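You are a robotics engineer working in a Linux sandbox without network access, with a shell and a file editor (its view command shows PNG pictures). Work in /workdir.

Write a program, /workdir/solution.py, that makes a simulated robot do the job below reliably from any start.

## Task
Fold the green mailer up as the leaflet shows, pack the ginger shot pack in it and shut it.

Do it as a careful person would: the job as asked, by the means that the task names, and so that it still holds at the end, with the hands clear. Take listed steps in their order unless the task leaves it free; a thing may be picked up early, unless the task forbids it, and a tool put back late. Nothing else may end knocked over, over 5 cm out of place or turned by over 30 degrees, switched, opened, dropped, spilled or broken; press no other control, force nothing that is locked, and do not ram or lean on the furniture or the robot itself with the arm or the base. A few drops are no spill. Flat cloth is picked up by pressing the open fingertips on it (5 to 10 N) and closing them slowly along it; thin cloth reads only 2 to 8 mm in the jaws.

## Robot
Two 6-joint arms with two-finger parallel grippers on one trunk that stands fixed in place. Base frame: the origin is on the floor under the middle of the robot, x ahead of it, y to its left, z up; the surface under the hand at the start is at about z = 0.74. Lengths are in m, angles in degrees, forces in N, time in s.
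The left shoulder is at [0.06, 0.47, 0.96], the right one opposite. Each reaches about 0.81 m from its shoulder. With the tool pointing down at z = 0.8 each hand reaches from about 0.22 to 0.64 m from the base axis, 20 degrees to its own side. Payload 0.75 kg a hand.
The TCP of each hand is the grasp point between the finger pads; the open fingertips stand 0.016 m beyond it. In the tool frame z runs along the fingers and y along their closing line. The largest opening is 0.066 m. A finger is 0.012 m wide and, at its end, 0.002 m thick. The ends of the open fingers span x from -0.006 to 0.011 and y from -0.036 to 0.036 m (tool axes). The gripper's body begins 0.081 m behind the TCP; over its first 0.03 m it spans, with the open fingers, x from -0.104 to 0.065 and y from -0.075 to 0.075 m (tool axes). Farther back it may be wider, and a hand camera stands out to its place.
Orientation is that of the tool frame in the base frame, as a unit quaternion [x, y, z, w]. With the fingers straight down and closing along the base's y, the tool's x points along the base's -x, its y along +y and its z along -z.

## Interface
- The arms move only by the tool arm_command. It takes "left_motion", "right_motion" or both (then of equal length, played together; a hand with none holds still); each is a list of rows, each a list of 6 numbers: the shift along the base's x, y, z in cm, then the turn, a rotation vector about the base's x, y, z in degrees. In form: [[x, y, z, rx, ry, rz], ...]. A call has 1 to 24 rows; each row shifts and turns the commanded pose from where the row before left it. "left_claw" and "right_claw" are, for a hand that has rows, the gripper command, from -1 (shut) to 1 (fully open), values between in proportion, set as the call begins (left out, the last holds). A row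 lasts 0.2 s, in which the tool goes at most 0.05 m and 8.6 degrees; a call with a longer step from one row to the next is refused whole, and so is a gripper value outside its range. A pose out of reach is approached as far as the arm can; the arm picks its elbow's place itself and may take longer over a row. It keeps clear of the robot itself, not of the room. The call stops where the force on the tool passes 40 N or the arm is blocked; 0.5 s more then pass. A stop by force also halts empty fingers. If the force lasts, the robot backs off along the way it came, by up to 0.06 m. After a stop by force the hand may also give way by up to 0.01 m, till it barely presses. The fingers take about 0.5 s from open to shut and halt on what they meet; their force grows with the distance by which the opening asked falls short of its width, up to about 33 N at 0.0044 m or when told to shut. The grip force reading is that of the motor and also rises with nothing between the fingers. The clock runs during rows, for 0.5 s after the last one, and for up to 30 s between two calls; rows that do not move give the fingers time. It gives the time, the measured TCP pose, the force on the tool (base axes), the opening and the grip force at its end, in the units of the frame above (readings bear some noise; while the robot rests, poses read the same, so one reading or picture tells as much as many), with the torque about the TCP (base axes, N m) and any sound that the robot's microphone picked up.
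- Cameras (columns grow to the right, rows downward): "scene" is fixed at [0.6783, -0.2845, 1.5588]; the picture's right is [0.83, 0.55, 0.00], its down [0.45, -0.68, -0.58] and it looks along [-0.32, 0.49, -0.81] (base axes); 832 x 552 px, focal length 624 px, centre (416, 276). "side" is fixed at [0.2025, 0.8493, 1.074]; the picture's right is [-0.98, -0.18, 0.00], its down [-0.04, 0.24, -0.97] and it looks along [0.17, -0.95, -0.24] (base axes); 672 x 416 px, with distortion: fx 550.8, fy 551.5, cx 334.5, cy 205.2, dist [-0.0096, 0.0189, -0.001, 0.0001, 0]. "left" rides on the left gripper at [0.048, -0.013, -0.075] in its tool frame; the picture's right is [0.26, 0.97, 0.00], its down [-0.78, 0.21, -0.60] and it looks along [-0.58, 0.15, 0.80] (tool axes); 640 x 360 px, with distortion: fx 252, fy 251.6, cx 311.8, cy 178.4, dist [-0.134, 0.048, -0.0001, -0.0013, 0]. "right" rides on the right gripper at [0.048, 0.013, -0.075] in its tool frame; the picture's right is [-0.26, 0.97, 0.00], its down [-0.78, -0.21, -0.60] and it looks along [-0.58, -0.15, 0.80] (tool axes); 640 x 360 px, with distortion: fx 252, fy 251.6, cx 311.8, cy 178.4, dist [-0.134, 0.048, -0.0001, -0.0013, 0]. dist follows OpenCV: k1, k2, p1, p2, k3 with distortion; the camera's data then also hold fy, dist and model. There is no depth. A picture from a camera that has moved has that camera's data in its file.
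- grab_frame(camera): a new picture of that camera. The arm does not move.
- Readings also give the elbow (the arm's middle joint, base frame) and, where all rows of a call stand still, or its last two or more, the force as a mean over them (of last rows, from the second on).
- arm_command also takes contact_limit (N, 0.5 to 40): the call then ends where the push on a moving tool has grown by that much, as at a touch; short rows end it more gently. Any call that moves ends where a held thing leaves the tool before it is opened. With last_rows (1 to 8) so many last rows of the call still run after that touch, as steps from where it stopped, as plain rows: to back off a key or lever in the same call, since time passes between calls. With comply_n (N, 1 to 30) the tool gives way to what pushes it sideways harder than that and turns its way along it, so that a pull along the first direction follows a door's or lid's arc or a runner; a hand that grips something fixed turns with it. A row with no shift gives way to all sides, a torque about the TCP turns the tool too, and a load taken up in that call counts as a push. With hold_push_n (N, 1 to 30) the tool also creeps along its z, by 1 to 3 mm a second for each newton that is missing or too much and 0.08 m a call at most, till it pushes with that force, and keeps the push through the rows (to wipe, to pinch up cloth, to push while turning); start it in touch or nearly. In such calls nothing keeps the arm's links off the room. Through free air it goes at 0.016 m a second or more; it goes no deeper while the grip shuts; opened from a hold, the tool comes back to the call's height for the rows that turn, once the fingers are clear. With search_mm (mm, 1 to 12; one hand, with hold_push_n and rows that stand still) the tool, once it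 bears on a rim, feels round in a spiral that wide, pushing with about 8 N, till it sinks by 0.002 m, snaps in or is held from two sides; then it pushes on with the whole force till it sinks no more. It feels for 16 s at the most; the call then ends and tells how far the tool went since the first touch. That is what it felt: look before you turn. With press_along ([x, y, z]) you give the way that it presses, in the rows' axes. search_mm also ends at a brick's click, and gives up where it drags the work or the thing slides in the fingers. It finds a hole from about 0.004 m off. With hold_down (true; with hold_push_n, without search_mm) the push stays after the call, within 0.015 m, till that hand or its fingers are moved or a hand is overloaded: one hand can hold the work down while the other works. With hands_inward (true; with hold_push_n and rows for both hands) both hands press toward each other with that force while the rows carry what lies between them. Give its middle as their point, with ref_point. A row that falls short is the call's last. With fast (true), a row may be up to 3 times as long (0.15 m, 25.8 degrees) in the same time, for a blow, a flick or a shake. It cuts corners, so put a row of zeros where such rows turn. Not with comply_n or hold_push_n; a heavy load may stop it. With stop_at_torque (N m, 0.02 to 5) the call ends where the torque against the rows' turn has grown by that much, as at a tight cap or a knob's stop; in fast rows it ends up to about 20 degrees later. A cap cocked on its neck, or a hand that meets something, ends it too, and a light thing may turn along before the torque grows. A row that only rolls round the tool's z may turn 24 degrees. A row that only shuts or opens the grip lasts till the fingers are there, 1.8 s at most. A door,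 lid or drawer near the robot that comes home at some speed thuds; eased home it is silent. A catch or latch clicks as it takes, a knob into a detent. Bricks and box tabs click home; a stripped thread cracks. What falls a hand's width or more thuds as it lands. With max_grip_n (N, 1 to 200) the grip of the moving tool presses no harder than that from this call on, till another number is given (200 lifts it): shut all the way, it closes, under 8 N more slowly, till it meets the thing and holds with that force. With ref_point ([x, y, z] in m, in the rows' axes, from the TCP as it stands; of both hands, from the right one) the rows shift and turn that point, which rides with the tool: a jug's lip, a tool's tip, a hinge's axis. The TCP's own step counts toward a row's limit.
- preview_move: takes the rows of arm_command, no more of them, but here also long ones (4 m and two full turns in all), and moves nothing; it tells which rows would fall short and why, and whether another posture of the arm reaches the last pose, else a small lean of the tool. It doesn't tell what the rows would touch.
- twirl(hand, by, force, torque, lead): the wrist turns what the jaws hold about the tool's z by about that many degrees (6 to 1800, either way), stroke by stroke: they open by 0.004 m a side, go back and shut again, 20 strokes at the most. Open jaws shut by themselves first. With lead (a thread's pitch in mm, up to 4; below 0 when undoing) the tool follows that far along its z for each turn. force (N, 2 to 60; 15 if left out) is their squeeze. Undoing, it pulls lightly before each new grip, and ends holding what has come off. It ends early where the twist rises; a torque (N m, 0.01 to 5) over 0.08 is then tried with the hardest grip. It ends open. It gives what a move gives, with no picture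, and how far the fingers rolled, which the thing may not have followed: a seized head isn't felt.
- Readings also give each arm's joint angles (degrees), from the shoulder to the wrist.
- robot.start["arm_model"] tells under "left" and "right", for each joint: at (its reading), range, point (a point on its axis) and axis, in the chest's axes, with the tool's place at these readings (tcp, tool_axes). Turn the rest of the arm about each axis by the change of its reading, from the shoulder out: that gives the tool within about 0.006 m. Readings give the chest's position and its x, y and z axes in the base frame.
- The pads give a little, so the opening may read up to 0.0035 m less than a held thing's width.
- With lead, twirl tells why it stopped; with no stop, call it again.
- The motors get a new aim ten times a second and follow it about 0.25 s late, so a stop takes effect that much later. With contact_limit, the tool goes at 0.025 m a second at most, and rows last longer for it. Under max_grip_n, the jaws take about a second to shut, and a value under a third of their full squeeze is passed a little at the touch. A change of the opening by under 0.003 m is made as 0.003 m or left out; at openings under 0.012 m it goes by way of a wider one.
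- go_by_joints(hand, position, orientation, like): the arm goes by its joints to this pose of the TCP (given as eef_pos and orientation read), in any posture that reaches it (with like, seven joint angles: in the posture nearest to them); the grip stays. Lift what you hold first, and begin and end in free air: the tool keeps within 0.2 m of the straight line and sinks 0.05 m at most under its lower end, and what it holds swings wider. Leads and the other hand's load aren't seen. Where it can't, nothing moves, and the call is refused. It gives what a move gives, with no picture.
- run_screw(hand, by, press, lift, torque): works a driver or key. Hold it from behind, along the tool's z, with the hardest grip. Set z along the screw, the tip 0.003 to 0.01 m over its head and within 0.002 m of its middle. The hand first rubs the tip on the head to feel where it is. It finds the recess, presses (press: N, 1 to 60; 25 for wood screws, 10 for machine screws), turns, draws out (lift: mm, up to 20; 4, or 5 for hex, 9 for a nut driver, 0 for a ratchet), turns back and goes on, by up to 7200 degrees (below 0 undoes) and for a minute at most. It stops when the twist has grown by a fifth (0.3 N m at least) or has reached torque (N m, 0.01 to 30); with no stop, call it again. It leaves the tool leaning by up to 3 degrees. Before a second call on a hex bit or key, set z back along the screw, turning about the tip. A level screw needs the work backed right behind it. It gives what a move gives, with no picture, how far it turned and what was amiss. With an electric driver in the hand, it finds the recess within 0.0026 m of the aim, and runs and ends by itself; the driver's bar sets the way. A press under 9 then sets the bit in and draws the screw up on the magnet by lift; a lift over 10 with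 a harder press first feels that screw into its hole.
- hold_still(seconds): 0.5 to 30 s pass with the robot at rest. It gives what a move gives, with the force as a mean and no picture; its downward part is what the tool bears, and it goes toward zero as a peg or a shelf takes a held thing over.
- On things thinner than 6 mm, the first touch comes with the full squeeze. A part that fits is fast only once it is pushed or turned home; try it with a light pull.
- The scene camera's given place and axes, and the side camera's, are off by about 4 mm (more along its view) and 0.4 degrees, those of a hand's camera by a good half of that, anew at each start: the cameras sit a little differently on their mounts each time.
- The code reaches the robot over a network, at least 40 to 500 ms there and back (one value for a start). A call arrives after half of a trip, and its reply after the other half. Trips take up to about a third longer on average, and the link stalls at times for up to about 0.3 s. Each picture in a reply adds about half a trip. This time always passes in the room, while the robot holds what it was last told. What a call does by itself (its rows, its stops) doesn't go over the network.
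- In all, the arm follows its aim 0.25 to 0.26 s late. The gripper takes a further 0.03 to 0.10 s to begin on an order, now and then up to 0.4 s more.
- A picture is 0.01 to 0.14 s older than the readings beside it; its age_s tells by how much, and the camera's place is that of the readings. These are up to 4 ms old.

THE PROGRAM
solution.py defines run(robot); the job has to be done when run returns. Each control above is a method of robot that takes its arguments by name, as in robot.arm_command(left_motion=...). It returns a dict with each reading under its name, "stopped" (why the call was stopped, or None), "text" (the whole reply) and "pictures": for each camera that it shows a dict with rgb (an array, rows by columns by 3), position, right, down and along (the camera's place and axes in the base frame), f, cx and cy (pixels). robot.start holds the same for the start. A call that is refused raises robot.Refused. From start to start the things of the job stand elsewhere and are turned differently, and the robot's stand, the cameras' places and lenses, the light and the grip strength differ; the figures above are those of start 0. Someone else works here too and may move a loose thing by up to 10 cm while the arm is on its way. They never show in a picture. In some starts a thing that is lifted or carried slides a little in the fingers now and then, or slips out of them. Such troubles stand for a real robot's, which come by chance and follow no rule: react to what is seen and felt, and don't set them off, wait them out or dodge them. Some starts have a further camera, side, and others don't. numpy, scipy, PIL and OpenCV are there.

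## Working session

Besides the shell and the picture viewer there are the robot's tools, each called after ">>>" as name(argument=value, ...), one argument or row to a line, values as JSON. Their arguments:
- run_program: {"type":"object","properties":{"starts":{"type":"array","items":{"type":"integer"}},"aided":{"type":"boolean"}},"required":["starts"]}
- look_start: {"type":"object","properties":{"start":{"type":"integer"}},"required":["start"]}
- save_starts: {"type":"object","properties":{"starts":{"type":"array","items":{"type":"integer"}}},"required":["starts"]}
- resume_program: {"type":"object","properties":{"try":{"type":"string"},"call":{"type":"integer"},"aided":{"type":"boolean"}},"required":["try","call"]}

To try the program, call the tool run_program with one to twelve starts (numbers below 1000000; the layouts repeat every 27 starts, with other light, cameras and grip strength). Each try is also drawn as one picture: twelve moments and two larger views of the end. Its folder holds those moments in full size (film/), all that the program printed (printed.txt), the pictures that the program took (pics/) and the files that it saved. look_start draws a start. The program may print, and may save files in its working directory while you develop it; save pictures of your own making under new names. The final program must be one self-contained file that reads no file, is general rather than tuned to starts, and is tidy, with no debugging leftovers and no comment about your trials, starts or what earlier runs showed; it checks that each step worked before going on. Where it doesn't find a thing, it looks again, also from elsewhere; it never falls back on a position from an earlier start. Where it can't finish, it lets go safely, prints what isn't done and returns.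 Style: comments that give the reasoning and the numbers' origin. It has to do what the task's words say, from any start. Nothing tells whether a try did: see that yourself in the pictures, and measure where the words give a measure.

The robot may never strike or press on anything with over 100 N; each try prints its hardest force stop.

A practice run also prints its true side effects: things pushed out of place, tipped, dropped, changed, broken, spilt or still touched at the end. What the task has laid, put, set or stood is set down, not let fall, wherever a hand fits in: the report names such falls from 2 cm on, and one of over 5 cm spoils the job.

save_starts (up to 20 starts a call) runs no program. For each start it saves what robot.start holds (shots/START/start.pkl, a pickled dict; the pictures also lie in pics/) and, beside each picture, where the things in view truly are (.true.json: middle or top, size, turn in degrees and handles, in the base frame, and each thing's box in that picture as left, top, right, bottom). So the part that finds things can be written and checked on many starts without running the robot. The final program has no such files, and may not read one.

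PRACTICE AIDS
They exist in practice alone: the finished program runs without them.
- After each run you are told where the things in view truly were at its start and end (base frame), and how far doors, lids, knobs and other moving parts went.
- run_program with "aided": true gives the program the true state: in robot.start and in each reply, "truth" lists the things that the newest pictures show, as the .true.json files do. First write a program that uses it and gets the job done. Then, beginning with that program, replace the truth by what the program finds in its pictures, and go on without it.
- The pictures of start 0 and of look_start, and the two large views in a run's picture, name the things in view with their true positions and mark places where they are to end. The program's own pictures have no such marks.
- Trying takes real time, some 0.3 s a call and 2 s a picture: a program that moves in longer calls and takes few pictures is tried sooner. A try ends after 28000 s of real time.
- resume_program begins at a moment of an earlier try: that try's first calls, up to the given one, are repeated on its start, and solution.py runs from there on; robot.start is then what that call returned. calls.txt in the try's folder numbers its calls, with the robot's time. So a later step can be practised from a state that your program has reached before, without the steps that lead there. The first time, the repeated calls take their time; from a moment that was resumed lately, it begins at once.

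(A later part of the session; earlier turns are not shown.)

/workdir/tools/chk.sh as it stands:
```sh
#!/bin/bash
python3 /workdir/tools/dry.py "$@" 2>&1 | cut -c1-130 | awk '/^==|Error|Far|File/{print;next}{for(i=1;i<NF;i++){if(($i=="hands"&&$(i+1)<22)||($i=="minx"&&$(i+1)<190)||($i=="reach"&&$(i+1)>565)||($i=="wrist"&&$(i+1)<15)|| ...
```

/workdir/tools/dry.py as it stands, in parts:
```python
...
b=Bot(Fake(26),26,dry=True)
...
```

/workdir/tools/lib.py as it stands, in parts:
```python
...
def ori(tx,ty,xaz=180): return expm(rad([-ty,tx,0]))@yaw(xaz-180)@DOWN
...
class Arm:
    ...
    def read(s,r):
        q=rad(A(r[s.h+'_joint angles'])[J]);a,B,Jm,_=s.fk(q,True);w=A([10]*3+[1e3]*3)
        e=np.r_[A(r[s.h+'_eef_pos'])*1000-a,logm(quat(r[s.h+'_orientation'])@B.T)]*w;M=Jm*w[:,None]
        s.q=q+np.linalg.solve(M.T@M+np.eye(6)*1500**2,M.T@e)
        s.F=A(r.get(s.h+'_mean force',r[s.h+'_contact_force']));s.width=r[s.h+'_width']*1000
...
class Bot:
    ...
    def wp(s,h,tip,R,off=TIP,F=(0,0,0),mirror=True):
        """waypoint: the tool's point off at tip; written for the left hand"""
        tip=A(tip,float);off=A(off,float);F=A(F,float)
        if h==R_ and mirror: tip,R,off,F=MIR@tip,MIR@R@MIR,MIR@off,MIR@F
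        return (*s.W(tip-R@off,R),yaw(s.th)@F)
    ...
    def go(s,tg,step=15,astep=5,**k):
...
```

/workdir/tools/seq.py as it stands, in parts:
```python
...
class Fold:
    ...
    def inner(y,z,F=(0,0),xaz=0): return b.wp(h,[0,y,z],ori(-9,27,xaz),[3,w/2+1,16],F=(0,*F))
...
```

```bash
cd /workdir; cat tools/lib.py
```

```text
import numpy as np, pickle, cv2
from model import true_angles, frames, polys, PANELS
from common import flat_pose
np.set_printoptions(precision=1,suppress=True,linewidth=200)
A=np.array;norm=np.linalg.norm;rad=np.radians;deg=np.degrees
L,R_='left','right';SIDE={L:1,R_:-1};OTHER={L:R_,R_:L};LET={L:'L',R_:'R'}
def expm(v): return cv2.Rodrigues(np.asarray(v,float))[0]
def logm(R):
    v=A([R[2,1]-R[1,2],R[0,2]-R[2,0],R[1,0]-R[0,1]])/2;s=norm(v);c=(np.trace(R)-1)/2
    return v*np.arctan2(s,c)/max(s,1e-12) if c>-.99 else cv2.Rodrigues(R)[0][:,0]
def quat(q): q=A(q,float);return expm(q[:3]/max(norm(q[:3]),1e-12)*2*np.arctan2(norm(q[:3]),q[3]))
def yaw(d): return expm([0,0,rad(d)])
def unit(d): return A([np.cos(rad(d)),np.sin(rad(d)),0])
DOWN=np.diag([-1.,1,-1]);PIV=A([350,0,800.]);J=[0,1,3,4,5,6];UP=A([0,0,1.]);MIR=np.diag([1.,-1,1])
def ori(tx,ty,xaz=180): return expm(rad([-ty,tx,0]))@yaw(xaz-180)@DOWN
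def ori2(az,lean,xaz=None): return ori(*(unit(az)[:2]*lean),az if xaz is None else xaz)
CAL={26:{'left':([-0.94,0.12,-0.39,4.33,-1.57,-1.13],[-0.47,-2.43,-0.99],[-0.24,0.19,0.01],[-4.65,4.71,2.39],[-0.52,-0.32,0.32]),
'right':([0.72,0.03,-0.38,-2.08,0.13,-1.09],[0.36,0.12,0.29],[-0.28,-0.04,-0.01],[-1.79,-0.46,-2.],[-0.42,-0.23,-0.05])}}
STIFF=A([160,290,290,90,140,40.])*1000;GEAR=A([.2,.65,.25,.2,.2,.2])
class Far(Exception): pass
class Arm:
    def __init__(s,start,h,cal):
        m=start['arm_model'][h];c=A(start['chest position']);X=A(start['chest axes']).T;s.h=h
        s.q0=rad(A(m['at'])[J]);s.pt=(A(m['point'])[J]@X.T+c)*1000;s.ax=A(m['axis'])[J]@X.T;s.ax/=norm(s.ax,axis=1)[:,None]
        s.p0=(X@m['tcp']+c)*1000;u,_,v=np.linalg.svd(X@A(m['tool_axes']).T);s.R0=u@v;s.lim=rad(A(m['range'])[J])
        s.dq=rad(cal[0]);s.bt=A(cal[3],float);s.B=expm(rad(cal[4]));s.read(start)
        s.x=np.r_[np.zeros(6),rad([0,.2,.1,.9,.6,.6]),rad([.12,.27,.2,.12,.2,.2]),np.zeros(6)]
        s.P=np.diag(np.r_[np.zeros(6),rad([.001,.05,.15,.5,.5,.5]),rad([.03,.15,.1,.05,.08,.08]),rad([.05]*6)]**2)
        s.side=np.zeros(6);s.rebase()
    def fk(s,q,full=False):
        R=np.eye(3);t=np.zeros(3);P=[];X=[]
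        for i in range(6):
            if full: P.append(R@s.pt[i]+t);X.append(R@s.ax[i])
            Ri=expm(s.ax[i]*(q[i]-s.q0[i]));t=R@(s.pt[i]-Ri@s.pt[i])+t;R=R@Ri
        p=R@s.p0+t;R=R@s.R0
        if not full: return p,R
        P=A(P);X=A(X);return p,R,np.vstack([np.cross(X,p-P).T,X.T]),P
    def ik(s,p,R,q):
        w=A([1,1,1,300,300,300.])
        for _ in range(30):
            a,B,Jm,_=s.fk(q,True);e=np.r_[p-a,logm(R@B.T)]*w
            if np.abs(e).max()<.01: break
            M=Jm*w[:,None];d=np.linalg.solve(M.T@M+10*np.eye(6),M.T@e);q=q+d*min(1,.4/np.abs(d).max())
        return q
    def rebase(s):
        s.cmd=s.fk(s.q);s.goal=s.q.copy();s.side[:]=0;s.force=np.zeros(3)
        p,R,T,_=s.fk(s.q,True);T[3:]=R.T@T[3:]
        s.x[:6]=-T@(s.x[6:12]*s.grav(s.q)+s.x[18:])
        s.P[:6]=0;s.P[:,:6]=0;s.P[:6,:6]=T@np.diag(s.band(s.q)**2)@T.T+np.diag([3**2]*3+[.01**2]*3)
    def read(s,r):
        q=rad(A(r[s.h+'_joint angles'])[J]);a,B,Jm,_=s.fk(q,True);w=A([10]*3+[1e3]*3)
        e=np.r_[A(r[s.h+'_eef_pos'])*1000-a,logm(quat(r[s.h+'_orientation'])@B.T)]*w;M=Jm*w[:,None]
        s.q=q+np.linalg.solve(M.T@M+np.eye(6)*1500**2,M.T@e)
        s.F=A(r.get(s.h+'_mean force',r[s.h+'_contact_force']));s.width=r[s.h+'_width']*1000
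    def grav(s,q):
        p,R,Jm,P=s.fk(q,True);ax=Jm[3:].T
        m=A([0,.8,.35,.4,.15,.65]);X=A([P[0],*(P[1:5]+P[2:])/2,p+R@[-10,0,-110]])
        M=np.cumsum((m[:,None]*X)[::-1],0)[::-1]-np.cumsum(m[::-1])[::-1,None]*P
        return -.0098*(M[:,1]*ax[:,0]-M[:,0]*ax[:,1])
    def true(s,q=None):
        p,R=s.fk((s.q if q is None else q)+s.dq);return s.B@(p-PIV)+PIV+s.bt,s.B@R
    def solve(s,p,R,q): return s.ik(s.B.T@(p-s.bt-PIV)+PIV,s.B.T@R,q+s.dq)-s.dq
    def band(s,q,push=0): return s.x[12:18]+GEAR*np.abs(s.grav(q)*1000/STIFF-push)
    def aim(s,q,side):
        push=s.fk(q,True)[2][:3].T@s.force/STIFF
        p,R=s.fk(q-s.x[6:12]*s.grav(q)-s.x[18:]+side*s.band(q,push)+push)
        return p-s.x[:3],R@expm(-s.x[3:6])
    def learn(s,moved):
        p,R,Jm,_=s.fk(s.goal,True);T=np.eye(6);T[3:,3:]=R
        H=np.hstack([np.linalg.solve(Jm,T),np.diag(s.grav(s.goal)),-np.diag(s.side),np.eye(6)])
        s.P[18:,18:]+=np.eye(6)*(rad(.03)**2+min(moved,.6)*rad(.25)**2)
        N=np.diag((rad(.05)+s.band(s.goal)*(.06+(1-np.abs(s.side))*2))**2)
        K=s.P@H.T@np.linalg.inv(H@s.P@H.T+N);s.x=s.x+K@(s.q-s.goal);s.P=s.P-K@H@s.P
def boxpts(lo,hi,n=12):
    g=np.meshgrid(*[np.linspace(a,b,max(2,int((b-a)/n)+1)) for a,b in zip(lo,hi)]);return np.stack(g,-1).reshape(-1,3)
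BODY=np.vstack([boxpts([-40,-77,-100],[30,77,-68]),boxpts([30,-25,-92],[63,25,-72]),boxpts([-115,-25,-140],[-40,25,-95]),boxpts([-35,-35,-230],[35,35,-100],20),boxpts([-31,-30,-68],[31,30,-50])])
def fingers(w): return A([[x,sg*(w/2+y),16-d] for d in(35,45,55,65) for sg in(1,-1) for x in np.linspace(-1.5-.44*d,7.5+.34*d,5) for y in(0,min(2.5+.44*d,24)/2,min(2.5+.44*d,24))])
TIP=A([3,0,16.])
def corners(w=0,which=0):
    ys={0:(-w/2-2.5,w/2+2.5),1:(w/2,w/2+2.5),-1:(-w/2-2.5,-w/2)}[which];return A([[x,y,16] for x in(-1.5,7.5) for y in ys])
class Bot:
    def __init__(s,robot,st,state=None,dry=False):
        s.r=robot;s.last=robot.start;s.log=open('log.txt','w');s.rec=[];s.n=0;s.dry=dry;s.ang={}
        if state: s.n,s.arm,s.c,s.th,s.ang=state
        else:
            s.arm={h:Arm(robot.start,h,CAL[st][h]) for h in(L,R_)};s.relocate()
    def p(s,*a): print(*a,file=s.log,flush=True)
    def mark(s,name):
        pickle.dump((s.n,s.arm,s.c,s.th,s.ang),open(f'state_{name}.pkl','wb'));s.p('MARK',name,'call',s.n)
    def relocate(s):
        if s.dry and hasattr(s,"c"): return
        T={t['name']:t for t in s.last['truth']};m=T['green mailer'];s.c=A([*m['centre'][:2],.74])*1000
        a=[];b=[];F=frames({**s.ang,**true_angles(s.last['truth'])})
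        s.th=m['yaw']+90
    def W(s,p,R): B=yaw(s.th);return s.c+B@p,B@R
    def Bx(s,p,R): B=yaw(s.th);return B.T@(p-s.c),B.T@R
    def wp(s,h,tip,R,off=TIP,F=(0,0,0),mirror=True):
        """waypoint: the tool's point off at tip; written for the left hand"""
        tip=A(tip,float);off=A(off,float);F=A(F,float)
        if h==R_ and mirror: tip,R,off,F=MIR@tip,MIR@R@MIR,MIR@off,MIR@F
        return (*s.W(tip-R@off,R),yaw(s.th)@F)
    def where(s,h,off=TIP,goal=False):
        p,R=s.Bx(*s.arm[h].true(s.arm[h].goal if goal else None))
        if h==R_: p,R=MIR@p,MIR@R@MIR
        return p+R@off
    def go(s,tg,step=15,astep=5,**k):
        tg={h:(v if isinstance(v,list) else [v]) for h,v in tg.items()}
        cur={h:(*s.arm[h].true(s.arm[h].goal),s.arm[h].force) for h in tg};Q={h:[] for h in tg}
        for i in range(len(next(iter(tg.values())))):
            d={h:(tg[h][i][0]-cur[h][0],logm(tg[h][i][1]@cur[h][1].T),tg[h][i][2]-cur[h][2]) for h in tg}
            n=max(1,*[int(np.ceil(max(norm(a)/step,deg(norm(b))/astep,norm(f)/4))) for a,b,f in d.values()])
            for h in tg:
                a=s.arm[h]
                for t in np.arange(1,n+1)/n:
                    p=cur[h][0]+d[h][0]*t;q=a.solve(p,expm(d[h][1]*t)@cur[h][1],Q[h][-1][0] if Q[h] else a.goal)
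                    if (q<a.lim[:,0]+.04).any() or (q>a.lim[:,1]-.04).any() or norm(a.true(q)[0]-p)>1: raise Far(f'{h} {i} {deg(q)} {p}')
                    Q[h].append((q,cur[h][2]+d[h][2]*t))
                cur[h]=tg[h][i]
        return s.play(Q,**k)
    def goq(s,tg,**k):
        q1={h:s.arm[h].solve(*tg[h][:2],s.arm[h].solve(tg[h][0],DOWN,s.arm[h].q0)) for h in tg}
        n=int(max(deg(np.abs(q1[h]-s.arm[h].goal))@[1,1.5,1,.7,.7,.7] for h in tg)/7)+1
        return s.play({h:[(q,np.zeros(3)) for q in np.linspace(s.arm[h].goal,q1[h],n+1)[1:]] for h in tg},**k)
    def clearance(s,Q):
        from scipy.spatial import cKDTree
        N=len(next(iter(Q.values())));out=dict(table=999,hands=999,reach=0,wrist=999);card={L:(999,''),R_:(999,'')};a0=getattr(s,'ang0',s.ang);s.ang0=dict(s.ang)
        for i in [*range(0,N,2),N-1]:
            pts=[];nm=[];t=(i+1)/N
            for k,P in polys({k:v*t+a0.get(k,0)*(1-t) for k,v in s.ang.items()}).items():
                e=np.vstack([np.linspace(a,b,int(norm(a-b)/6)+2) for a,b in zip(P,np.roll(P,-1,0))]);pts+=[P.mean(0)+(e-P.mean(0))*t for t in(1,.8,.6,.4,.2)];nm+=[k]*5*len(e)
            tree=cKDTree(np.vstack(pts)@yaw(s.th).T+s.c);P={}
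            for h,a in s.arm.items():
                q=Q[h][i][0] if h in Q else a.goal;p,R=a.true(q);P[h]=np.vstack([BODY,fingers(a.width)])@R.T+p
                d,j=tree.query(P[h]);m=d.argmin();card[h]=min(card[h],(d[m],nm[j[m]]+('*' if m>=len(BODY) else '')))
                if h in Q:
                    X=a.fk(q,True)[3];out['reach']=max(out['reach'],norm(X[4]-X[1]));out['table']=min(out['table'],P[h][:len(BODY),2].min()-740);out['wrist']=min(out['wrist'],abs(deg(q[4])))
                    low=P[h][P[h][:,2]<840];out['minx']=min(out.get('minx',999),low[:,0].min() if len(low) else 999)
            out['hands']=min(out['hands'],cKDTree(P[L]).query(P[R_])[0].min())
        return ' '.join(f'{k} {v:.0f}' for k,v in out.items())+' '+' '.join(f'{h[0]}:{v[1]} {v[0]:.0f}' for h,v in card.items())
    def play(s,Q,still=1,free=True,claw={},tag=None,**k):
        N=len(next(iter(Q.values())));q0={h:s.arm[h].goal for h in Q};size=int(np.ceil((N+still)/np.ceil((N+still)/24)))
        if s.dry:
            for h,v in claw.items(): s.arm[h].width=33*(v+1)
            s.p(tag,*[h[0] for h in Q],N,s.clearance(Q),*[' '.join(f'{v:.0f}' for v in deg(Q[h][-1][0])[3:]) for h in Q])
            for h in Q: a=s.arm[h];a.goal,a.force=Q[h][-1];a.q=a.goal
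            return s.last
        Q={h:Q[h]+[Q[h][-1]]*still for h in Q}
        for i in range(0,N+still,size):
            args={}
            for h in Q:
                a=s.arm[h];rows=[]
                for q,a.force in Q[h][i:i+size]:
                    a.side=np.clip(a.side+(q-a.goal)/rad(.12),-1,1);a.goal=q
                    p,R=a.aim(q,a.side);rows.append([*((p-a.cmd[0])/10),*deg(logm(R@a.cmd[1].T))]);a.cmd=(p,R)
                args[h+'_motion']=A(rows).round(5).tolist()
                if h in claw: args[h+'_claw']=claw[h]
            s.last=r=s.r.arm_command(**args,**k);s.n+=1
            for a in s.arm.values(): a.read(r)
            s.rec.append(dict(kind='move',n=s.n,args=args,goal={h:a.goal for h,a in s.arm.items()},read={a:b for a,b in r.items() if a!='pictures'}))
            for key,v in r.items():
                if any(w in key for w in('sound','reach','heard','clear','held','micro')): s.p('  NOTE',s.n,key,v)
            if r['stopped']:
                s.p('STOP',s.n,r['stopped'])
                for h in Q: s.arm[h].rebase()
                return r
        for h in Q:
            if still and (free is True or free==h) and not s.arm[h].force.any(): s.arm[h].learn(np.abs(s.arm[h].goal-q0[h]).max())
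        if tag is not None and not getattr(s,'quiet',0): s.show(list(Q),tag)
        return r
    def shot(s,*cams):
        for cam in cams:
            if s.dry: return
            r=s.r.grab_frame(camera=cam);s.n+=1;p=r['pictures'][cam];s.last['truth']=r.get('truth')
            s.rec.append(dict(kind='pic',n=s.n,cam=cam,pic=p,truth=r.get('truth'),read={a:b for a,b in s.last.items() if a not in('pictures','truth')}))
        return p
    def wait(s,t):
        if not s.dry: s.last=s.r.hold_still(seconds=t);s.n+=1
    def show(s,hs,tag=''):
        T={t['name']:t for t in s.last['truth']};m=T.get('green mailer');f=lambda v:','.join(f'{x:.1f}' for x in v);g=lambda v:','.join(f'{x:.0f}' for x in v)
        an=true_angles(s.last['truth']);s.seen=getattr(s,'seen',{});ch={k:v for k,v in an.items() if abs(v-s.seen.get(k,0))>1.5};s.seen.update(ch)
        s.p(s.n,tag,*[f'{h[0]}({g(s.where(h))}) e({f(s.where(h)-s.where(h,goal=True))}) F({g(s.arm[h].F)})' for h in hs],'|',m and f"{g(yaw(s.th).T@(A(m['centre'])*1000-s.c))} {m['yaw']+90-s.th:.0f} {m['tilt']}",' '.join(f'{k}={v:.0f}' for k,v in ch.items()))
    def save(s): pickle.dump(s.rec,open('rec.pkl','wb'))
class Fake:
    def __init__(s,st):
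        import common
        s.start=common.start(st);s.start['truth']=list(common.truth(st).values())
```

```bash
cd /workdir; cat tools/seq.py
```

```text
from lib import *
def support(R,d,C):
    """the tip's corner that leads in the direction d"""
    v=C@R.T@d;return C[v>v.max()-.3].mean(0)
def hold(b,h,X,Y,R=None,force=12):
    R=ori2(125,32) if R is None else R;low=support(R,-UP,corners())
    b.go({h:b.wp(h,[X,Y,70],R,low)},step=30,claw={h:-1},tag='over')
    b.go({h:b.wp(h,[X,Y,20],R,low)});b.go({h:b.wp(h,[X,Y,7],R,low)},step=6)
    b.go({h:b.wp(h,[X,Y,3],R,low,F=(0,0,-force))},step=3,tag='hold')
def unhold(b,h,back=(0,0,70),R2=None):
    p,R=b.arm[h].true(b.arm[h].goal);v=yaw(b.th)@(A(back)*[1,SIDE[h],1])
    R2=R if R2 is None else b.wp(h,[0,0,0],R2)[1]
    b.go({h:[(p+[0,0,10],R,np.zeros(3)),(p+v,R2,np.zeros(3))]},tag='unhold')
def swing(pivot,out,a,flat):
    """where a point of a flat panel goes as it turns up by a about the hinge through pivot; out points from the hinge to the panel"""
    M=expm(np.cross(out,UP)*rad(a));return pivot+M@(A(flat,float)-pivot),M

def truth(b,k,guess):
    if b.dry: b.ang[k]=guess
    else: b.ang.update(true_angles(b.last['truth']))
    return b.ang.get(k,guess)
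def shift(b,h,v,tag=None,**k):
    p,R=b.arm[h].true(b.arm[h].goal);b.go({h:(p+yaw(b.th)@(A(v)*[1,SIDE[h],1]),R,np.zeros(3))},tag=tag,**k)
def give(b,h,F):
    """how far the free tip would move under the push F"""
    a=b.arm[h];Jm=a.fk(a.goal,True)[2][:3];M=yaw(b.th)@np.diag([1,SIDE[h],1]);return M.T@Jm@(Jm.T@M@F/STIFF)
def catch(b,h,e,d,R,N):
    """set the pad of the open finger against the edge point e, down on the table"""
    C=corners(66,1 if R[:,1]@d<0 else -1);lead=support(R,d,C);lift=(R@lead)[2]-(C@R.T)[:,2].min();e=A(e,float)+UP*lift
    b.go({h:b.wp(h,e-d*22+UP*45,R,lead)},step=30,claw={h:1})
    b.go({h:b.wp(h,e-d*20+UP*15,R,lead)})
    b.go({h:b.wp(h,e-d*14+UP*5,R,lead)},step=5)
    b.go({h:b.wp(h,e-d*9,R,lead,F=-UP*6)},step=4,tag='near')
    b.go({h:[b.wp(h,e,R,lead,F=d*3-UP*6),b.wp(h,e,R,lead,F=d*max(N,10)-UP*5)]},step=3,tag='edge')
    b.p(f'  stall {(b.where(h,lead)-e)@d:.1f} z {(b.where(h,lead)-e)[2]:.1f} free {give(b,h,d*N)@d:.1f}')
    if not b.dry: e=e+d*np.clip((b.where(h,lead)-e)@d,-3,1)
    return e,lead
def tool(az,lean,xaz): return ori2(az,lean,xaz)
def lerp(a,table):
    T=A(table,float);return [np.interp(a,T[:,0],c) for c in T.T[1:]]
def lean_on(b,h,F):
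    p,R=b.arm[h].true(b.arm[h].goal);b.go({h:(p,R,yaw(b.th)@(A(F,float)*[1,SIDE[h],1]))},free=False)
class Fold:
    """a panel's edge point e that turns about the hinge through piv; T: the force that bends it there"""
    def __init__(s,b,h,name,piv,out,e,d,T): s.b,s.h,s.name,s.piv,s.out,s.e,s.d,s.T=b,h,name,A([*piv,1.4]),unit(out),A([*e,0.]),unit(d),T
    def lift(s,R,top,N,turn=.55):
        b,h=s.b,s.h;e,lead=catch(b,h,s.e,s.d,R,N);ax=np.cross(s.out,UP)
        def at(a,k=1,gap=0):
            p,M=swing(s.piv,s.out,a,e+s.out*gap);return b.wp(h,p,expm(ax*rad(a*turn))@R,lead,F=M@(s.d*N+UP*s.T*min(1,a/15))*k)
        b.ang[s.name]=top;b.go({h:[at(a) for a in np.linspace(0,top,9)[1:]]},step=8,tag='lifted')
        b.ang[s.name]=top/3;b.go({h:[at(top*t,0,k) for t,k in((.9,2),(.6,6),(.3,10))]},tag='down')
    def at(s,a,R,w,k=0,gap=0,depth=15,side=0):
        hor=-s.out*np.sin(rad(max(a,60)))-UP*np.cos(rad(max(a,60)))*-1*(a>90)
        lead=support(R,hor,corners(w,(1 if R[:,1]@s.d<0 else -1) if w else 0));p,M=swing(s.piv,s.out,a,s.e+s.out*gap+np.cross(UP,s.out)*side)
        face=deg(np.arccos(-R[:,2]@s.out))+(0 if w else 21);psi=rad(max(a,face));p=p-depth*(s.out*np.cos(psi)+UP*np.sin(psi))
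        p[2]=max(p[2],1+(R@lead)[2]-(corners(w)@R.T)[:,2].min())
        return s.b.wp(s.h,p,R,lead,F=M@(UP+s.d*np.tan(rad(np.clip(face-a,0,50))))*s.T*k)
    def push(s,table,w,stops):
        """table: angle, lean x, lean y, xaz, depth, side"""
        b,h=s.b,s.h;a0=stops[0]
        def at(a,k=0,gap=0): tx,ty,xaz,depth,side=lerp(a,table);return s.at(a,ori(tx,ty,xaz),w,k,gap,depth,side)
        p,R,_=at(a0,gap=12);s.last=at
        b.go({h:(p+UP*30,R,_)},step=30,claw={h:w/33-1});b.go({h:at(a0,gap=12)},step=8,tag='low');b.go({h:[at(a0),at(a0,.6)]},step=4,tag='edge',free=False)
        s.run(stops,1)
    def run(s,stops,k=0,gap=0,step=10):
        b,h=s.b,s.h
        for a0,a1 in zip(stops,stops[1:]):
            b.ang[s.name]=a1;b.go({h:[s.last(a,k,gap) for a in np.linspace(a0,a1,int(abs(a1-a0)/8)+2)[1:]]},step=step,tag=a1,free=False)
def drag(b,c,th,X=0,Y=120,force=13,R=ori2(115,18,115)):
    b.relocate();low=support(R,-UP,corners());both=lambda z,F=0:{h:b.wp(h,[X,Y,z],R,low,F=(0,0,-F)) for h in SIDE}
    b.go(both(70),step=30,claw={L:-1,R_:-1},tag='over');b.go(both(20));b.go(both(7),step=6);b.go(both(3,force),step=3,tag='press')
    c0,t0=b.c.copy(),b.th;c=A([*c,740.]);n=int(max(norm(c-c0)/10,abs(th-t0)/3))+1;P={h:[] for h in SIDE}
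    for t in np.arange(1,n+1)/n:
        b.c,b.th=c0+(c-c0)*t,t0+(th-t0)*t
        for h,(p,Rw,F) in both(3,force).items():
            v=p-(P[h][-1][0] if P[h] else b.arm[h].true(b.arm[h].goal)[0]);P[h].append((p,Rw,F+v/max(norm(v),2)*force*.35))
    b.go(P,tag='dragged');b.go({h:[both(13)[h],both(70)[h]] for h in SIDE},tag='up')
    if not b.dry: b.relocate()
def front_wall(b):
    h=R_;o=L;b.go({h:b.wp(h,[-90,60,80],ori(-8,12,270))},step=30,claw={h:1})
    hold(b,o,27,-8,ori(27,24,225),force=22);b.relocate();lean_on(b,o,(-6,0,-22))
    f=Fold(b,h,'front',(-52.5,0),180,(-100.3,30),0,4)
    f.lift(ori(-8,12,270),38,N=13,turn=0);lean_on(b,o,(-3,0,-20))
    f.push([(20,-20,14,270,7,0),(45,-20,14,270,8,0),(80,-18,16,270,12,0),(110,-18,18,270,10,0),(150,-18,20,270,9,0)],26,[truth(b,'front',10),45,100,143])
    b.wait(8);f.run([143,100],step=15);f.run([100,80],gap=4);b.ang['front']=85;shift(b,h,(-5,20,45),'off');unhold(b,o,(100,120,70));b.mark('a')
def straddle(b,h,X,Y,R,force=15):
    low=support(R,-UP,corners(66))
    b.go({h:b.wp(h,[X,Y,80],R,low)},step=30,claw={h:1},tag='over')
    b.go({h:b.wp(h,[X,Y,20],R,low)});b.go({h:b.wp(h,[X,Y,7],R,low)},step=6)
    b.go({h:b.wp(h,[X,Y,3],R,low,F=(0,0,-force))},step=3,tag='hold')
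def back_wall(b):
    h=L;o=R_;b.go({h:b.wp(h,[150,170,150],ori(0,10,110))},step=30,claw={h:1})
    straddle(b,o,-22,15,ori(4,16,270));b.relocate()
    f=Fold(b,h,'back',(52.5,0),0,(189,93),195,1.8)
    f.lift(ori(0,18,118),30,N=5)
    f.push([(45,0,18,118,17,0),(90,5,18,92,17,0)],66,[truth(b,'back',5),30,60,88])
    f.run([88,60],gap=2);f.run([60,40],gap=12);b.ang['back']=37;shift(b,h,(0,60,10),'off')
    unhold(b,o,(0,10,80));b.mark('b')
def back_wall2(b):
    h=L;o=R_;b.go({o:b.wp(o,[-30,165,90],ori(0,15,200))},step=25)
    hold(b,o,-10,165,ori2(90,25,110),force=18);b.relocate();f=Fold(b,h,'back',(52.5,0),0,(244,40),180,1.2)
    f.push([(40,12,18,150,17,0),(70,24,14,170,17,0),(95,28,12,180,20,-25),(126,16,12,180,25,-35),(131,16,12,180,95,-35),(136,16,12,180,152,-30),(170,8,12,180,152,-30)],0,[truth(b,'back',37),70,95,126,131,136,152])
    b.wait(8)
    f.run([152,136],step=15)
    b.ang['back']=84;b.go({h:[b.wp(h,[50,15,40],ori(28,10,180)),b.wp(h,[75,25,50],ori(32,10,180)),b.wp(h,[115,60,70],ori(28,15,180)),b.wp(h,[90,190,110],ori(10,15,180))]},tag='away')
    unhold(b,o,(0,0,60));b.mark('c')
def carry(b,h,c,th,Y=25,R=ori(0,12,270)):
    b.relocate();at=lambda z,X=-53.5:b.wp(h,[X,Y,z],R)
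    b.go({h:at(80,-58)},step=30,claw={h:.2},tag='over');b.go({h:at(16,-56)},tag='low');b.go({h:at(16)},claw={h:-1},tag='pinch',free=False)
    c0,t0=b.c.copy(),b.th;c=A([*c,740.]);n=int(max(norm(c-c0)/12,abs(th-t0)/4))+1;P=[]
    for t in np.arange(1,n+1)/n: b.c,b.th=c0+(c-c0)*t,t0+(th-t0)*t;P.append(at(16))
    b.go({h:P},tag='carried');b.go({h:at(16,-55)},claw={h:.2},still=3);b.go({h:at(80,-58)},tag='up');b.relocate()
def ear(b,h,fb,table,stops,wait=5):
    """fb: -1 the front ear, 1 the back ear; table: angle, lean x, lean y, xaz, r, z"""
    name=('fear' if fb<0 else 'bear')+LET[h];wall=truth(b,'front' if fb<0 else 'back',83)
    def at(g,gap=0,F=0):
        *o,r,z=lerp(g,table);R=ori(*o);u=unit(90+fb*g);n=unit(90+fb*(g+90));piv=A([(52.5+z/np.tan(rad(wall)))*fb,85,0])
        C=np.vstack([corners(),[[x,y,16-d] for d in range(2,44,2) for x in(-1.5-.44*d,7.5+.34*d) for y in(-2.5-.44*d,2.5+.44*d)]]);V=(C-TIP)@R.T
        V=V[(V[:,2]+z<np.interp(V@u+r,[24,47.6],[45,29]))&(V@u+r<50)];return b.wp(h,piv+u*r-n*(1.5+(V@n).max()+gap)+UP*z,R,F=n*F)
    g0=min(truth(b,name,stops[0]),stops[0]);p,Rw,F=at(g0,9);b.go({h:(p+UP*45+yaw(b.th)@[0,20*SIDE[h],0],Rw,F)},step=30,claw={h:-1},tag='over');b.go({h:at(g0,9)},tag='low')
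    for g1 in stops[1:]:
        b.ang[name]=g1;b.go({h:[at(g,F=1.5) for g in np.linspace(g0,g1,6)[1:]]},step=8,tag=g1,free=False);g0=g1
    if wait: b.wait(wait)
    rest=g1*.55;b.ang[name]=rest
    b.go({h:[at(g,k) for g,k in zip(np.linspace(g1,rest,5)[1:],(0,0,0,4))]},tag='back');shift(b,h,(-10 if wait else 0,20,45),'off')
def ears(b,h):
    o=OTHER[h];b.go({h:b.wp(h,[-10,175,80],ori(0,15,90)),o:b.wp(o,[-10,160,80],ori(-5,20,165))},step=25)
    hold(b,o,-12,120,ori(-8,26,170),force=20);b.relocate()
    b.go({h:b.wp(h,[60,175,70],ori(0,35,90))},step=25)
    ear(b,h,1,[(0,0,35,90,41,13),(50,0,35,90,41,18)],[0,50],wait=0);b.go({h:[b.wp(h,[0,180,80],ori(0,5,60)),b.wp(h,[0,160,80],ori(-22,3,10))]},step=25)
    ear(b,h,1,[(25,-29,12,0,40,15),(80,-22,4,0,37,20),(150,-22,4,0,37,20)],[22,60,110,148])
    ear(b,h,-1,[(0,-20,4,20,40,10),(50,-16,14,20,42,11),(70,-10,20,20,42,12),(98,-10,20,20,31,14),(150,-12,12,15,35,17)],[0,50,70,85,100,148]);b.go({h:b.wp(h,[-20,170,80],ori(0,10,120))},step=25);unhold(b,o,(0,20,70));b.mark('d'+LET[h])

def side_curl(b,h,N=6):
    R=ori(0,10,180);d=unit(270);e,lead=catch(b,h,(-6,187.7,0),d,R,N);n=LET[h]
    def at(a,N,T=1.5,gap=0):
        p,M=swing(A([0,138,1.4]),-d,a,e-d*gap);return b.wp(h,p,R,lead,F=M@(d*N+UP*T))
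    b.go({h:[at(0,N+2,-2),at(8,N+1,1)]+[at(a,N) for a in(20,32,44)]+[at(56,4),at(68,2)]},step=8,tag='curled');b.wait(2)
    b.go({h:[at(50,0,0,2),at(25,0,0,12)]},tag='back');b.ang.update({'top'+n:15,'inner'+n:15})
def jaw(b,h,w,y,z,tx,ty,F=(0,0),xaz=180):
    """the outer finger's pad at y, z"""
    return b.wp(h,[0,y,z],ori(tx,ty,xaz),[3,w/2 if xaz else -w/2,16],F=(0,*F))
def side_up(b,h):
    n=LET[h];at=lambda *a,**k:jaw(b,h,66,*a,**k)
    b.go({h:at(205,25,0,46)},step=20,claw={h:1});b.go({h:at(198,9,0,46)},step=8);b.go({h:at(192,3,0,46)},step=4,tag='low')
    b.go({h:at(150,3,0,46,(-1,0))},step=8,tag='wedge');b.ang['outer'+n]=10
    b.go({h:at(128,5,0,46,(-3,2))},step=8,tag='wedge')
    arc=lambda a,r=37:(88.2+r*np.cos(rad(a))+1.5*np.sin(rad(a)),1.4+r*np.sin(rad(a))-1.5*np.cos(rad(a)))
    on=lambda a,T=3:at(*arc(a),*lerp(a,[(0,0,46),(40,0,44),(70,-6,34),(100,-10,26)]),(-T*np.sin(rad(a)),T*np.cos(rad(a))))
    for a0,a1 in((8,40),(40,70),(70,90)):
        b.ang['outer'+n]=a1;b.go({h:[on(a) for a in np.linspace(a0,a1,5)[1:]]},step=8,tag=a1)
    b.wait(6);b.ang['outer'+n]=52
    b.go({h:[on(a,0) for a in(75,60,45)]},tag='back');b.go({h:[at(137,35,0,44),at(158,62,0,44),at(215,75,0,40)]},tag='off')
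def heard(b): return '' if b.dry else str(b.last.get('heard',''))
def side_roll(b,h):
    n=LET[h];w=50;at=lambda w,y,z,ty,F=(0,0):jaw(b,h,w,y,z,-9,ty,F,0)
    def inner(y,z,F=(0,0),xaz=0): return b.wp(h,[0,y,z],ori(-9,27,xaz),[3,w/2+1,16],F=(0,*F))
    b.go({h:[inner(215,95,xaz=90),inner(190,60)]},step=30,astep=8,claw={h:w/33-1});b.go({h:[inner(165,50),inner(128,68)]},tag='low')
    b.ang.update({'outer'+n:88,'top'+n:20,'inner'+n:20})
    b.go({h:[inner(100,79,(-1,0)),inner(79,78,(-2,0))]},step=8,tag='B')
    b.ang.update({'top'+n:40,'inner'+n:40})
    b.go({h:[inner(68,71,(-2,-1)),inner(59,57,(-1,-2))]},step=6,tag='C')
    for w,y,ty,z,g in((44,94,25,28,100),(44,92,12,21,120),(36,92,5,14,140),(27,92,2,11,155),(19,91,0,11,165)):
        b.ang.update({'top'+n:g/2,'inner'+n:g/2});b.go({h:at(w,y,z,ty,(-1,-2*(g<150)))},astep=6,claw={h:w/33-1},tag=w,still=2)
    b.ang.update({'top'+n:85,'inner'+n:95})
    b.go({h:at(9,89.5,13,0)},claw={h:-1},tag='G',still=4,free=False);k=heard(b).count('click')
    for z,N,F in((13,4,0),(6,4,3),(6,7,5),(14,3,0),(6,5,5)):
        if k>=2: break
        b.go({h:at(9,89.5,z,0,(0,-F))},claw={h:-1},tag=f'z{z} n{N}',still=3,free=False,max_grip_n=N,step=2);k+=heard(b).count('click')
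    b.go({h:at(30,100,14,0)},claw={h:30/33-1},tag='open',still=3,step=30,max_grip_n=200);b.go({h:at(30,100,75,5)},tag='up')
def pinch_front(b,h,Y=44,R=ori(0,20,270),force=15):
    at=lambda z,X=-52.5,F=0:b.wp(h,[X,Y,z],R,F=(0,0,-F))
    b.go({h:at(80,-58)},step=30,claw={h:.2},tag='over');b.go({h:at(16,-56)},tag='low');b.go({h:at(16)},claw={h:-1},tag='pinch',free=False,still=3);b.go({h:at(16,F=force)},tag='down');b.relocate();b.ang['front']=90
def unpinch(b,h,back=(-15,30,75)):
    lean_on(b,h,(0,0,0));p,R=b.arm[h].true(b.arm[h].goal);b.go({h:(p,R,np.zeros(3))},claw={h:.2},still=3);unhold(b,h,back)
def square_back(b,h):
    R=ori(8,35,180);at=lambda X,z=105:b.wp(h,[X,100,z],R)
    b.go({h:[b.wp(h,[20,190,110],R),b.wp(h,[95,150,110],R),at(95)]},step=25,claw={h:-1},tag='behind');b.go({h:at(52)},step=8,tag='pushed');b.go({h:[at(85),b.wp(h,[85,170,105],R)]},tag='off');b.ang['back']=85
def side(b,h): side_curl(b,h);side_up(b,h);side_roll(b,h)
```

```bash
cd /workdir; cat tools/model.py tools/common.py tools/flatfit.py tools/crop.py tools/last.sh tools/dry.py; ls runs | tail -20; python3 - <<'E'
import re
p='/workdir/tools/seq.py'
s=open(p).read()
s=s.replace("def inner(y,z,F=(0,0),xaz=0): return b.wp(h,[0,y,z],ori(-9,27,xaz),[3,w/2+1,16],F=(0,*F))","def inner(y,z,F=(0,0),xaz=0,lean=27): return b.wp(h,[0,y,z],ori(-9,lean,xaz),[3,w/2+1,16],F=(0,*F))")
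s=s.replace("b.go({h:[inner(215,95,xaz=90),inner(190,60)]},step=30,astep=8,claw={h:w/33-1});b.go({h:[inner(165,50),inner(128,68)]},tag='low')","b.go({h:[inner(215,95,xaz=90,lean=18),inner(190,60,xaz=10,lean=18)]},step=30,astep=8,claw={h:w/33-1});b.go({h:[inner(165,50,xaz=8,lean=20),inner(128,68,xaz=4,lean=25)]},tag='low')")
open(p,'w').write(s)
E
Q="pinch_front(b,L);square_back(b,R_);side(b,R_);b.mark('e');unpinch(b,L);b.go({R_:[b.wp(R_,[-30,150,110],ori(-5,10,120)),b.wp(R_,[-58,60,90],ori(0,18,270))],L:[b.wp(L,[-40,130,100],ori(0,15,230)),b.wp(L,[-20,170,90],ori(0,10,180))]},step=25,astep=8);pinch_front(b,R_);side(b,L);unpinch(b,R_);b.mark('f')"; IFS=';' read -ra AR <<< "$Q"; S="$(cat /tmp/S)" tools/chk.sh "${AR[@]}"
```

```text
import numpy as np, cv2
from kin import rodr
def _sym(half): return half+[(x,-y) for x,y in half[::-1]]
PANELS={}  # name: (parent, pivot, axis, outline)  flat coordinates in mm
PANELS['base']=(None,(0,0),(0,0),_sym([(52.5,88.2),(-52.5,88.2)]))
PANELS['front']=('base',(-52.5,0),(0,1),_sym([(-52.5,85),(-100.3,85),(-100.3,10.5),(-92.8,7.5),(-89.8,0.01)]))
PANELS['back']=('base',(52.5,0),(0,-1),_sym([(100.6,85),(52.5,85)]))
PANELS['lid']=('back',(100.6,0),(0,-1),_sym([(202.3,77.2),(100.6,77.2)]))
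PANELS['tuck']=('lid',(202.3,0),(0,-1),_sym([(244.2,52),(242.7,60),(238.3,66.5),(232,70.8),(224,72.4),(202.3,72.4)]))
for n,s in(('L',1),('R',-1)):
    m=lambda P,sx=1:[(x*sx,y*s) for x,y in P]
    ear=[(98,85),(96,108.5),(81.7,132.6),(59,132.6),(56,129),(56,85)]
    PANELS['bear'+n]=('back',(0,85*s),(s,0),m(ear))
    PANELS['fear'+n]=('front',(0,85*s),(s,0),m(ear,-1))
    PANELS['outer'+n]=('base',(0,88.2*s),(s,0),m([(53.5,88.2),(53.5,136.2),(-53.5,136.2),(-53.5,88.2)]))
    PANELS['top'+n]=('outer'+n,(0,136.2*s),(s,0),m([(50.3,136.2),(49.8,143.1),(-49.8,143.1),(-50.3,136.2)]))
    PANELS['inner'+n]=('top'+n,(0,143.1*s),(s,0),m([(49.8,143.1),(46.3,187.7),(-46.3,187.7),(-49.8,143.1)]))
    PANELS['wing'+n]=('lid',(0,77.2*s),(s,0),m([(194.7,77.2),(180.9,115.4),(146,115.4),(125.4,104),(112.7,94.6),(105.2,84.5),(102,77.2)]))
ZH=1.4
def frames(ang):
    F={}
    for k,(par,pv,ax,_) in PANELS.items():
        if par is None: F[k]=(np.eye(3),np.zeros(3));continue
        R0,t0=F[par];R=rodr((*ax,0),np.radians(ang.get(k,0)));c=np.array([*pv,ZH])
        F[k]=(R0@R,R0@(c-R@c)+t0)
    return F
def polys(ang,z=ZH):
    F=frames(ang);return {k:np.c_[np.array(v[3]),np.full(len(v[3]),z)]@F[k][0].T+F[k][1] for k,v in PANELS.items()}
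TN={'front':'front wall','back':'back wall','lid':'lid','tuck':'tuck flap'}
for n,w in(('L','left'),('R','right')):
    TN.update({'bear'+n:w+' back ear','fear'+n:w+' front ear','outer'+n:w+' outer wall','top'+n:w+' wall top','inner'+n:w+' inner wall','wing'+n:w+' lid wing'})
def true_angles(things):
    T={t['name']:t for t in things};return {k:T['green mailer '+v]['now'] for k,v in TN.items() if 'green mailer '+v in T}
def draw(img,cam,c,th,ang,project,col=(255,255,0)):
    R=rodr((0,0,1),th)
    for k,P in polys(ang).items():
        P=np.vstack([np.linspace(a,b,6) for a,b in zip(P,np.roll(P,-1,0))])/1000@R.T+np.r_[c[:2],.74]
        d=P-cam['position'];ok=(d@cam['along'])/np.linalg.norm(d,axis=1)>.5
        uv=project(cam,P)
        for i in range(len(P)-1):
            if ok[i] and ok[i+1]: cv2.line(img,tuple((uv[i]*8).astype(int).tolist()),tuple((uv[i+1]*8).astype(int).tolist()),col,1,cv2.LINE_AA,3)
import numpy as np, cv2, json, glob, pickle
def truth(s):
    T={}
    for f in glob.glob(f'/workdir/shots/{s}/pics/*.true.json'):
        for t in json.load(open(f))['things']: T.setdefault(t['name'],t)
    return T
def start(s): return pickle.load(open(f'/workdir/shots/{s}/start.pkl','rb'))
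def project(cam,P):
    d=np.asarray(P,float)-np.asarray(cam['position'])
    x=d@np.asarray(cam['right']);y=d@np.asarray(cam['down']);z=d@np.asarray(cam['along'])
    x=x/z;y=y/z
    if 'dist' in cam:
        k1,k2,p1,p2,k3=cam['dist'];r2=x*x+y*y;k=1+k1*r2+k2*r2*r2+k3*r2**3
        x,y=x*k+2*p1*x*y+p2*(r2+2*x*x),y*k+p1*(r2+2*y*y)+2*p2*x*y
    return np.stack([cam['f']*x+cam['cx'],cam.get('fy',cam['f'])*y+cam['cy']],-1)
FLAT={'':(0,0),' back wall':(76.5,0),' front wall':(-76.5,0),' lid':(151.5,0),' tuck flap':(222.9,0)}
for n,sg in(('left',1),('right',-1)):
    FLAT.update({f' {n} back ear':(75.2,107.5*sg),f' {n} front ear':(-75.2,107.5*sg),f' {n} inner wall':(0,166.6*sg),f' {n} lid wing':(152.8,94.1*sg),f' {n} outer wall':(0,112.4*sg),f' {n} wall top':(0,139.8*sg)})
def flat_pose(T):
    A=[];B=[]
    for k,v in FLAT.items():
        if 'green mailer'+k in T: A.append(np.array(v)/1000);B.append(T['green mailer'+k]['centre'][:2])
    A=np.array(A);B=np.array(B);a=A-A.mean(0);b=B-B.mean(0)
    th=np.arctan2((a[:,0]*b[:,1]-a[:,1]*b[:,0]).sum(),(a*b).sum())
    R=np.array([[np.cos(th),-np.sin(th)],[np.sin(th),np.cos(th)]])
    return B.mean(0)-R@A.mean(0),th
import numpy as np, cv2
from scipy.optimize import least_squares
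from scipy.ndimage import map_coordinates, distance_transform_edt
from scipy.spatial.transform import Rotation as Rot
from model import *
RES=.25;X0,Y0=-200,-300
def make_sdf():
    im=np.zeros((int(560/RES),int(600/RES)),np.uint8)
    for k,v in PANELS.items():
        P=(np.array(v[3])-[X0,Y0])/RES;cv2.fillPoly(im,[np.round(P[:,::-1]*16).astype(np.int32)],1,cv2.LINE_8,4)
    for sx in(1,-1):
        for sy in(1,-1):
            P=(np.array([(16.5,78.7),(38.5,78.7),(38.5,84),(16.5,84)])*[sx,sy]-[X0,Y0])/RES;cv2.fillPoly(im,[np.round(P[:,::-1]*16).astype(np.int32)],0,cv2.LINE_8,4)
    return (distance_transform_edt(im==0)-distance_transform_edt(im==1))*RES
SDF=make_sdf()
def sdf(P): return map_coordinates(SDF,((P[:,:2]-[X0,Y0])/RES).T,order=1,mode='nearest')
def edges(rgb,step=2):
    f=cv2.GaussianBlur(rgb.astype(np.float32),(0,0),.8)
    g=(f[...,1]-f[...,0])/(f[...,1]+f[...,0]+12)
    cs,_=cv2.findContours((g>.02).astype(np.uint8),cv2.RETR_LIST,cv2.CHAIN_APPROX_NONE)
    P=np.vstack([c[::step,0] for c in cs if len(c)>25]).astype(float)
    gs=cv2.GaussianBlur(g,(0,0),1.2);gx=cv2.Sobel(gs,cv2.CV_32F,1,0);gy=cv2.Sobel(gs,cv2.CV_32F,0,1)
    i=P[:,1].astype(int),P[:,0].astype(int);n=np.c_[gx[i],gy[i]];n/=np.linalg.norm(n,axis=1)[:,None]+1e-9
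    t=np.arange(-4,4.1,.5);S=P[:,None]+n[:,None]*t[None,:,None]
    v=map_coordinates(g,[S[...,1],S[...,0]],order=1,mode='nearest')
    lo=v[:,:3].mean(1);hi=v[:,-3:].mean(1)
    ok=(lo<-.08)&(hi>.08)&(P>4).all(1)&(P[:,0]<rgb.shape[1]-5)&(P[:,1]<rgb.shape[0]-5)
    w=np.clip((v-lo[:,None])/(hi-lo+1e-9)[:,None],0,1);off=4.25-w.sum(1)*.5
    return (P+n*off[:,None])[ok],n[ok]
def rays(cam,uv):
    K=np.array([[cam['f'],0,cam['cx']],[0,cam.get('fy',cam['f']),cam['cy']],[0,0,1]])
    x=cv2.undistortPointsIter(uv[:,None].astype(float)+OFF,K,np.array(cam.get('dist',np.zeros(5)),float),None,None,(3,30,1e-8))[:,0]
    return np.c_[x,np.ones(len(x))]
OFF=0.5
def camRt(cam): return Rot.from_matrix(np.column_stack([cam['right'],cam['down'],cam['along']])).as_matrix(),np.array(cam['position'])
def fitcam(cam,c,th,ztop=.743):
    uv,n=edges(cam['rgb']);r=rays(cam,uv);R0,t0=camRt(cam);B=rodr((0,0,1),th);c=np.r_[c[:2],ztop]
    def pts(x):
        R=Rot.from_rotvec(x[3:]).as_matrix()@R0;t=t0+x[:3];d=r@R.T;s=(ztop-t[2])/np.minimum(d[:,2],-1e-3)
        return (t+d*s[:,None]-c)@B*1000,s
    x=np.zeros(6)
    for gate,sc in((30,5),(12,2),(5,1),(3,.6)):
        P,s=pts(x);ok=np.abs(sdf(P))<gate;w=(.15/s)[ok]
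        f=lambda x:np.r_[sdf(pts(x)[0][ok])*w,x[:3]/.01*sc,x[3:]/.06*sc]
        o=least_squares(f,x,loss='soft_l1' if gate>10 else 'cauchy',f_scale=sc,x_scale=[.01]*3+[.05]*3);x=o.x
    cov=np.linalg.inv(o.jac.T@o.jac)*.25
    return Rot.from_rotvec(x[3:]).as_matrix()@R0,t0+x[:3],ok.sum(),np.sqrt(np.mean(o.fun[:-6]**2)),cov,pts(x)[0][ok]
# crop.py run scale cols names... : crops around the mailer's true centre
import sys,cv2,glob,json,numpy as np
sys.path.insert(0,'/workdir/tools')
from common import project
d=sorted(glob.glob(f'/workdir/runs/{sys.argv[1]}*'))[-1] if sys.argv[1]!='-' else sorted(glob.glob('/workdir/runs/*'))[-1]
sc=float(sys.argv[2]);cols=int(sys.argv[3]);f=[x for x in sorted(glob.glob(d+'/pics/*.png')) if '/000_' not in x]
sel=sys.argv[4:]
f=[x for x in f if any(s in x.split('/')[-1] for s in sel)] if sel else f[-cols*2:]
T=[]
for x in f:
    im=cv2.imread(x);j=json.load(open(x[:-4]+'.json'))
    if 'side' in x or 'scene' in x:
        P=np.array([.36,.05,.79])-j['position'];z=P@j['along'];u=j['cx']+j['f']*(P@j['right'])/z;v=j['cy']+j['f']*(P@j['down'])/z
        s=sc*z/j['f']*900;im=cv2.warpAffine(im,np.array([[s,0,sc*200-u*s],[0,s,sc*150-v*s]]),(int(sc*400),int(sc*300)),flags=cv2.INTER_CUBIC)
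    else: im=cv2.resize(im,(int(sc*400),int(sc*225)));im=cv2.copyMakeBorder(im,0,int(sc*300)-im.shape[0],0,0,0)
    im=np.clip(255*(im/255.)**.7,0,255).astype(np.uint8);cv2.putText(im,x.split('/')[-1],(2,12),0,.45,(0,255,255));T.append(im)
while len(T)%cols: T.append(T[0]*0)
cv2.imwrite('/workdir/view/a.png',np.vstack([np.hstack(T[i:i+cols]) for i in range(0,len(T),cols)]));print([x.split('/')[-1] for x in f])
#!/bin/bash
# show the newest run's log and a montage of its pictures
d=$(ls -dt /workdir/runs/*/ | head -1); echo $d; cut -c1-260 $d/log.txt | tail -${1:-80}; tail -5 $d/printed.txt | cut -c1-300
f=$(ls $d/pics/*.png | grep -v /000_ | tail -${2:-12}); [ -n "$f" ] && python3 /workdir/tools/montage.py /workdir/view/a.png ${3:-3} ${4:-0.75} $f
import sys,os; sys.path.insert(0,'/workdir/tools');os.chdir('/tmp')
from seq import *
b=Bot(Fake(26),26,dry=True)
if os.environ.get('S'): exec(os.environ['S'])
try:
    for f in sys.argv[1:]: b.p('==',f);eval(f if '(' in f else f+'(b)')
finally: print(open('log.txt').read())
023_start26
024_start26
025_start26
026_start26
027_start26
028_start26
029_start26
030_start26
031_start26
032_start26
033_start26
034_start26
035_start26
036_start26
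037_start26
038_start26
039_start26
040_start26
041_start26
042_start26
== pinch_front(b,L)
== square_back(b,R_)
== side(b,R_)
== b.mark('e')
== unpinch(b,L)
== b.go({R_:[b.wp(R_,[-30,150,110],ori(-5,10,120)),b.wp(R_,[-58,60,90],ori(0,18,270))],L:[b.wp(L,[-40,130,100],ori(0,15,230)),b.wp
== pinch_front(b,R_)
== side(b,L)
== unpinch(b,R_)
== b.mark('f')
```

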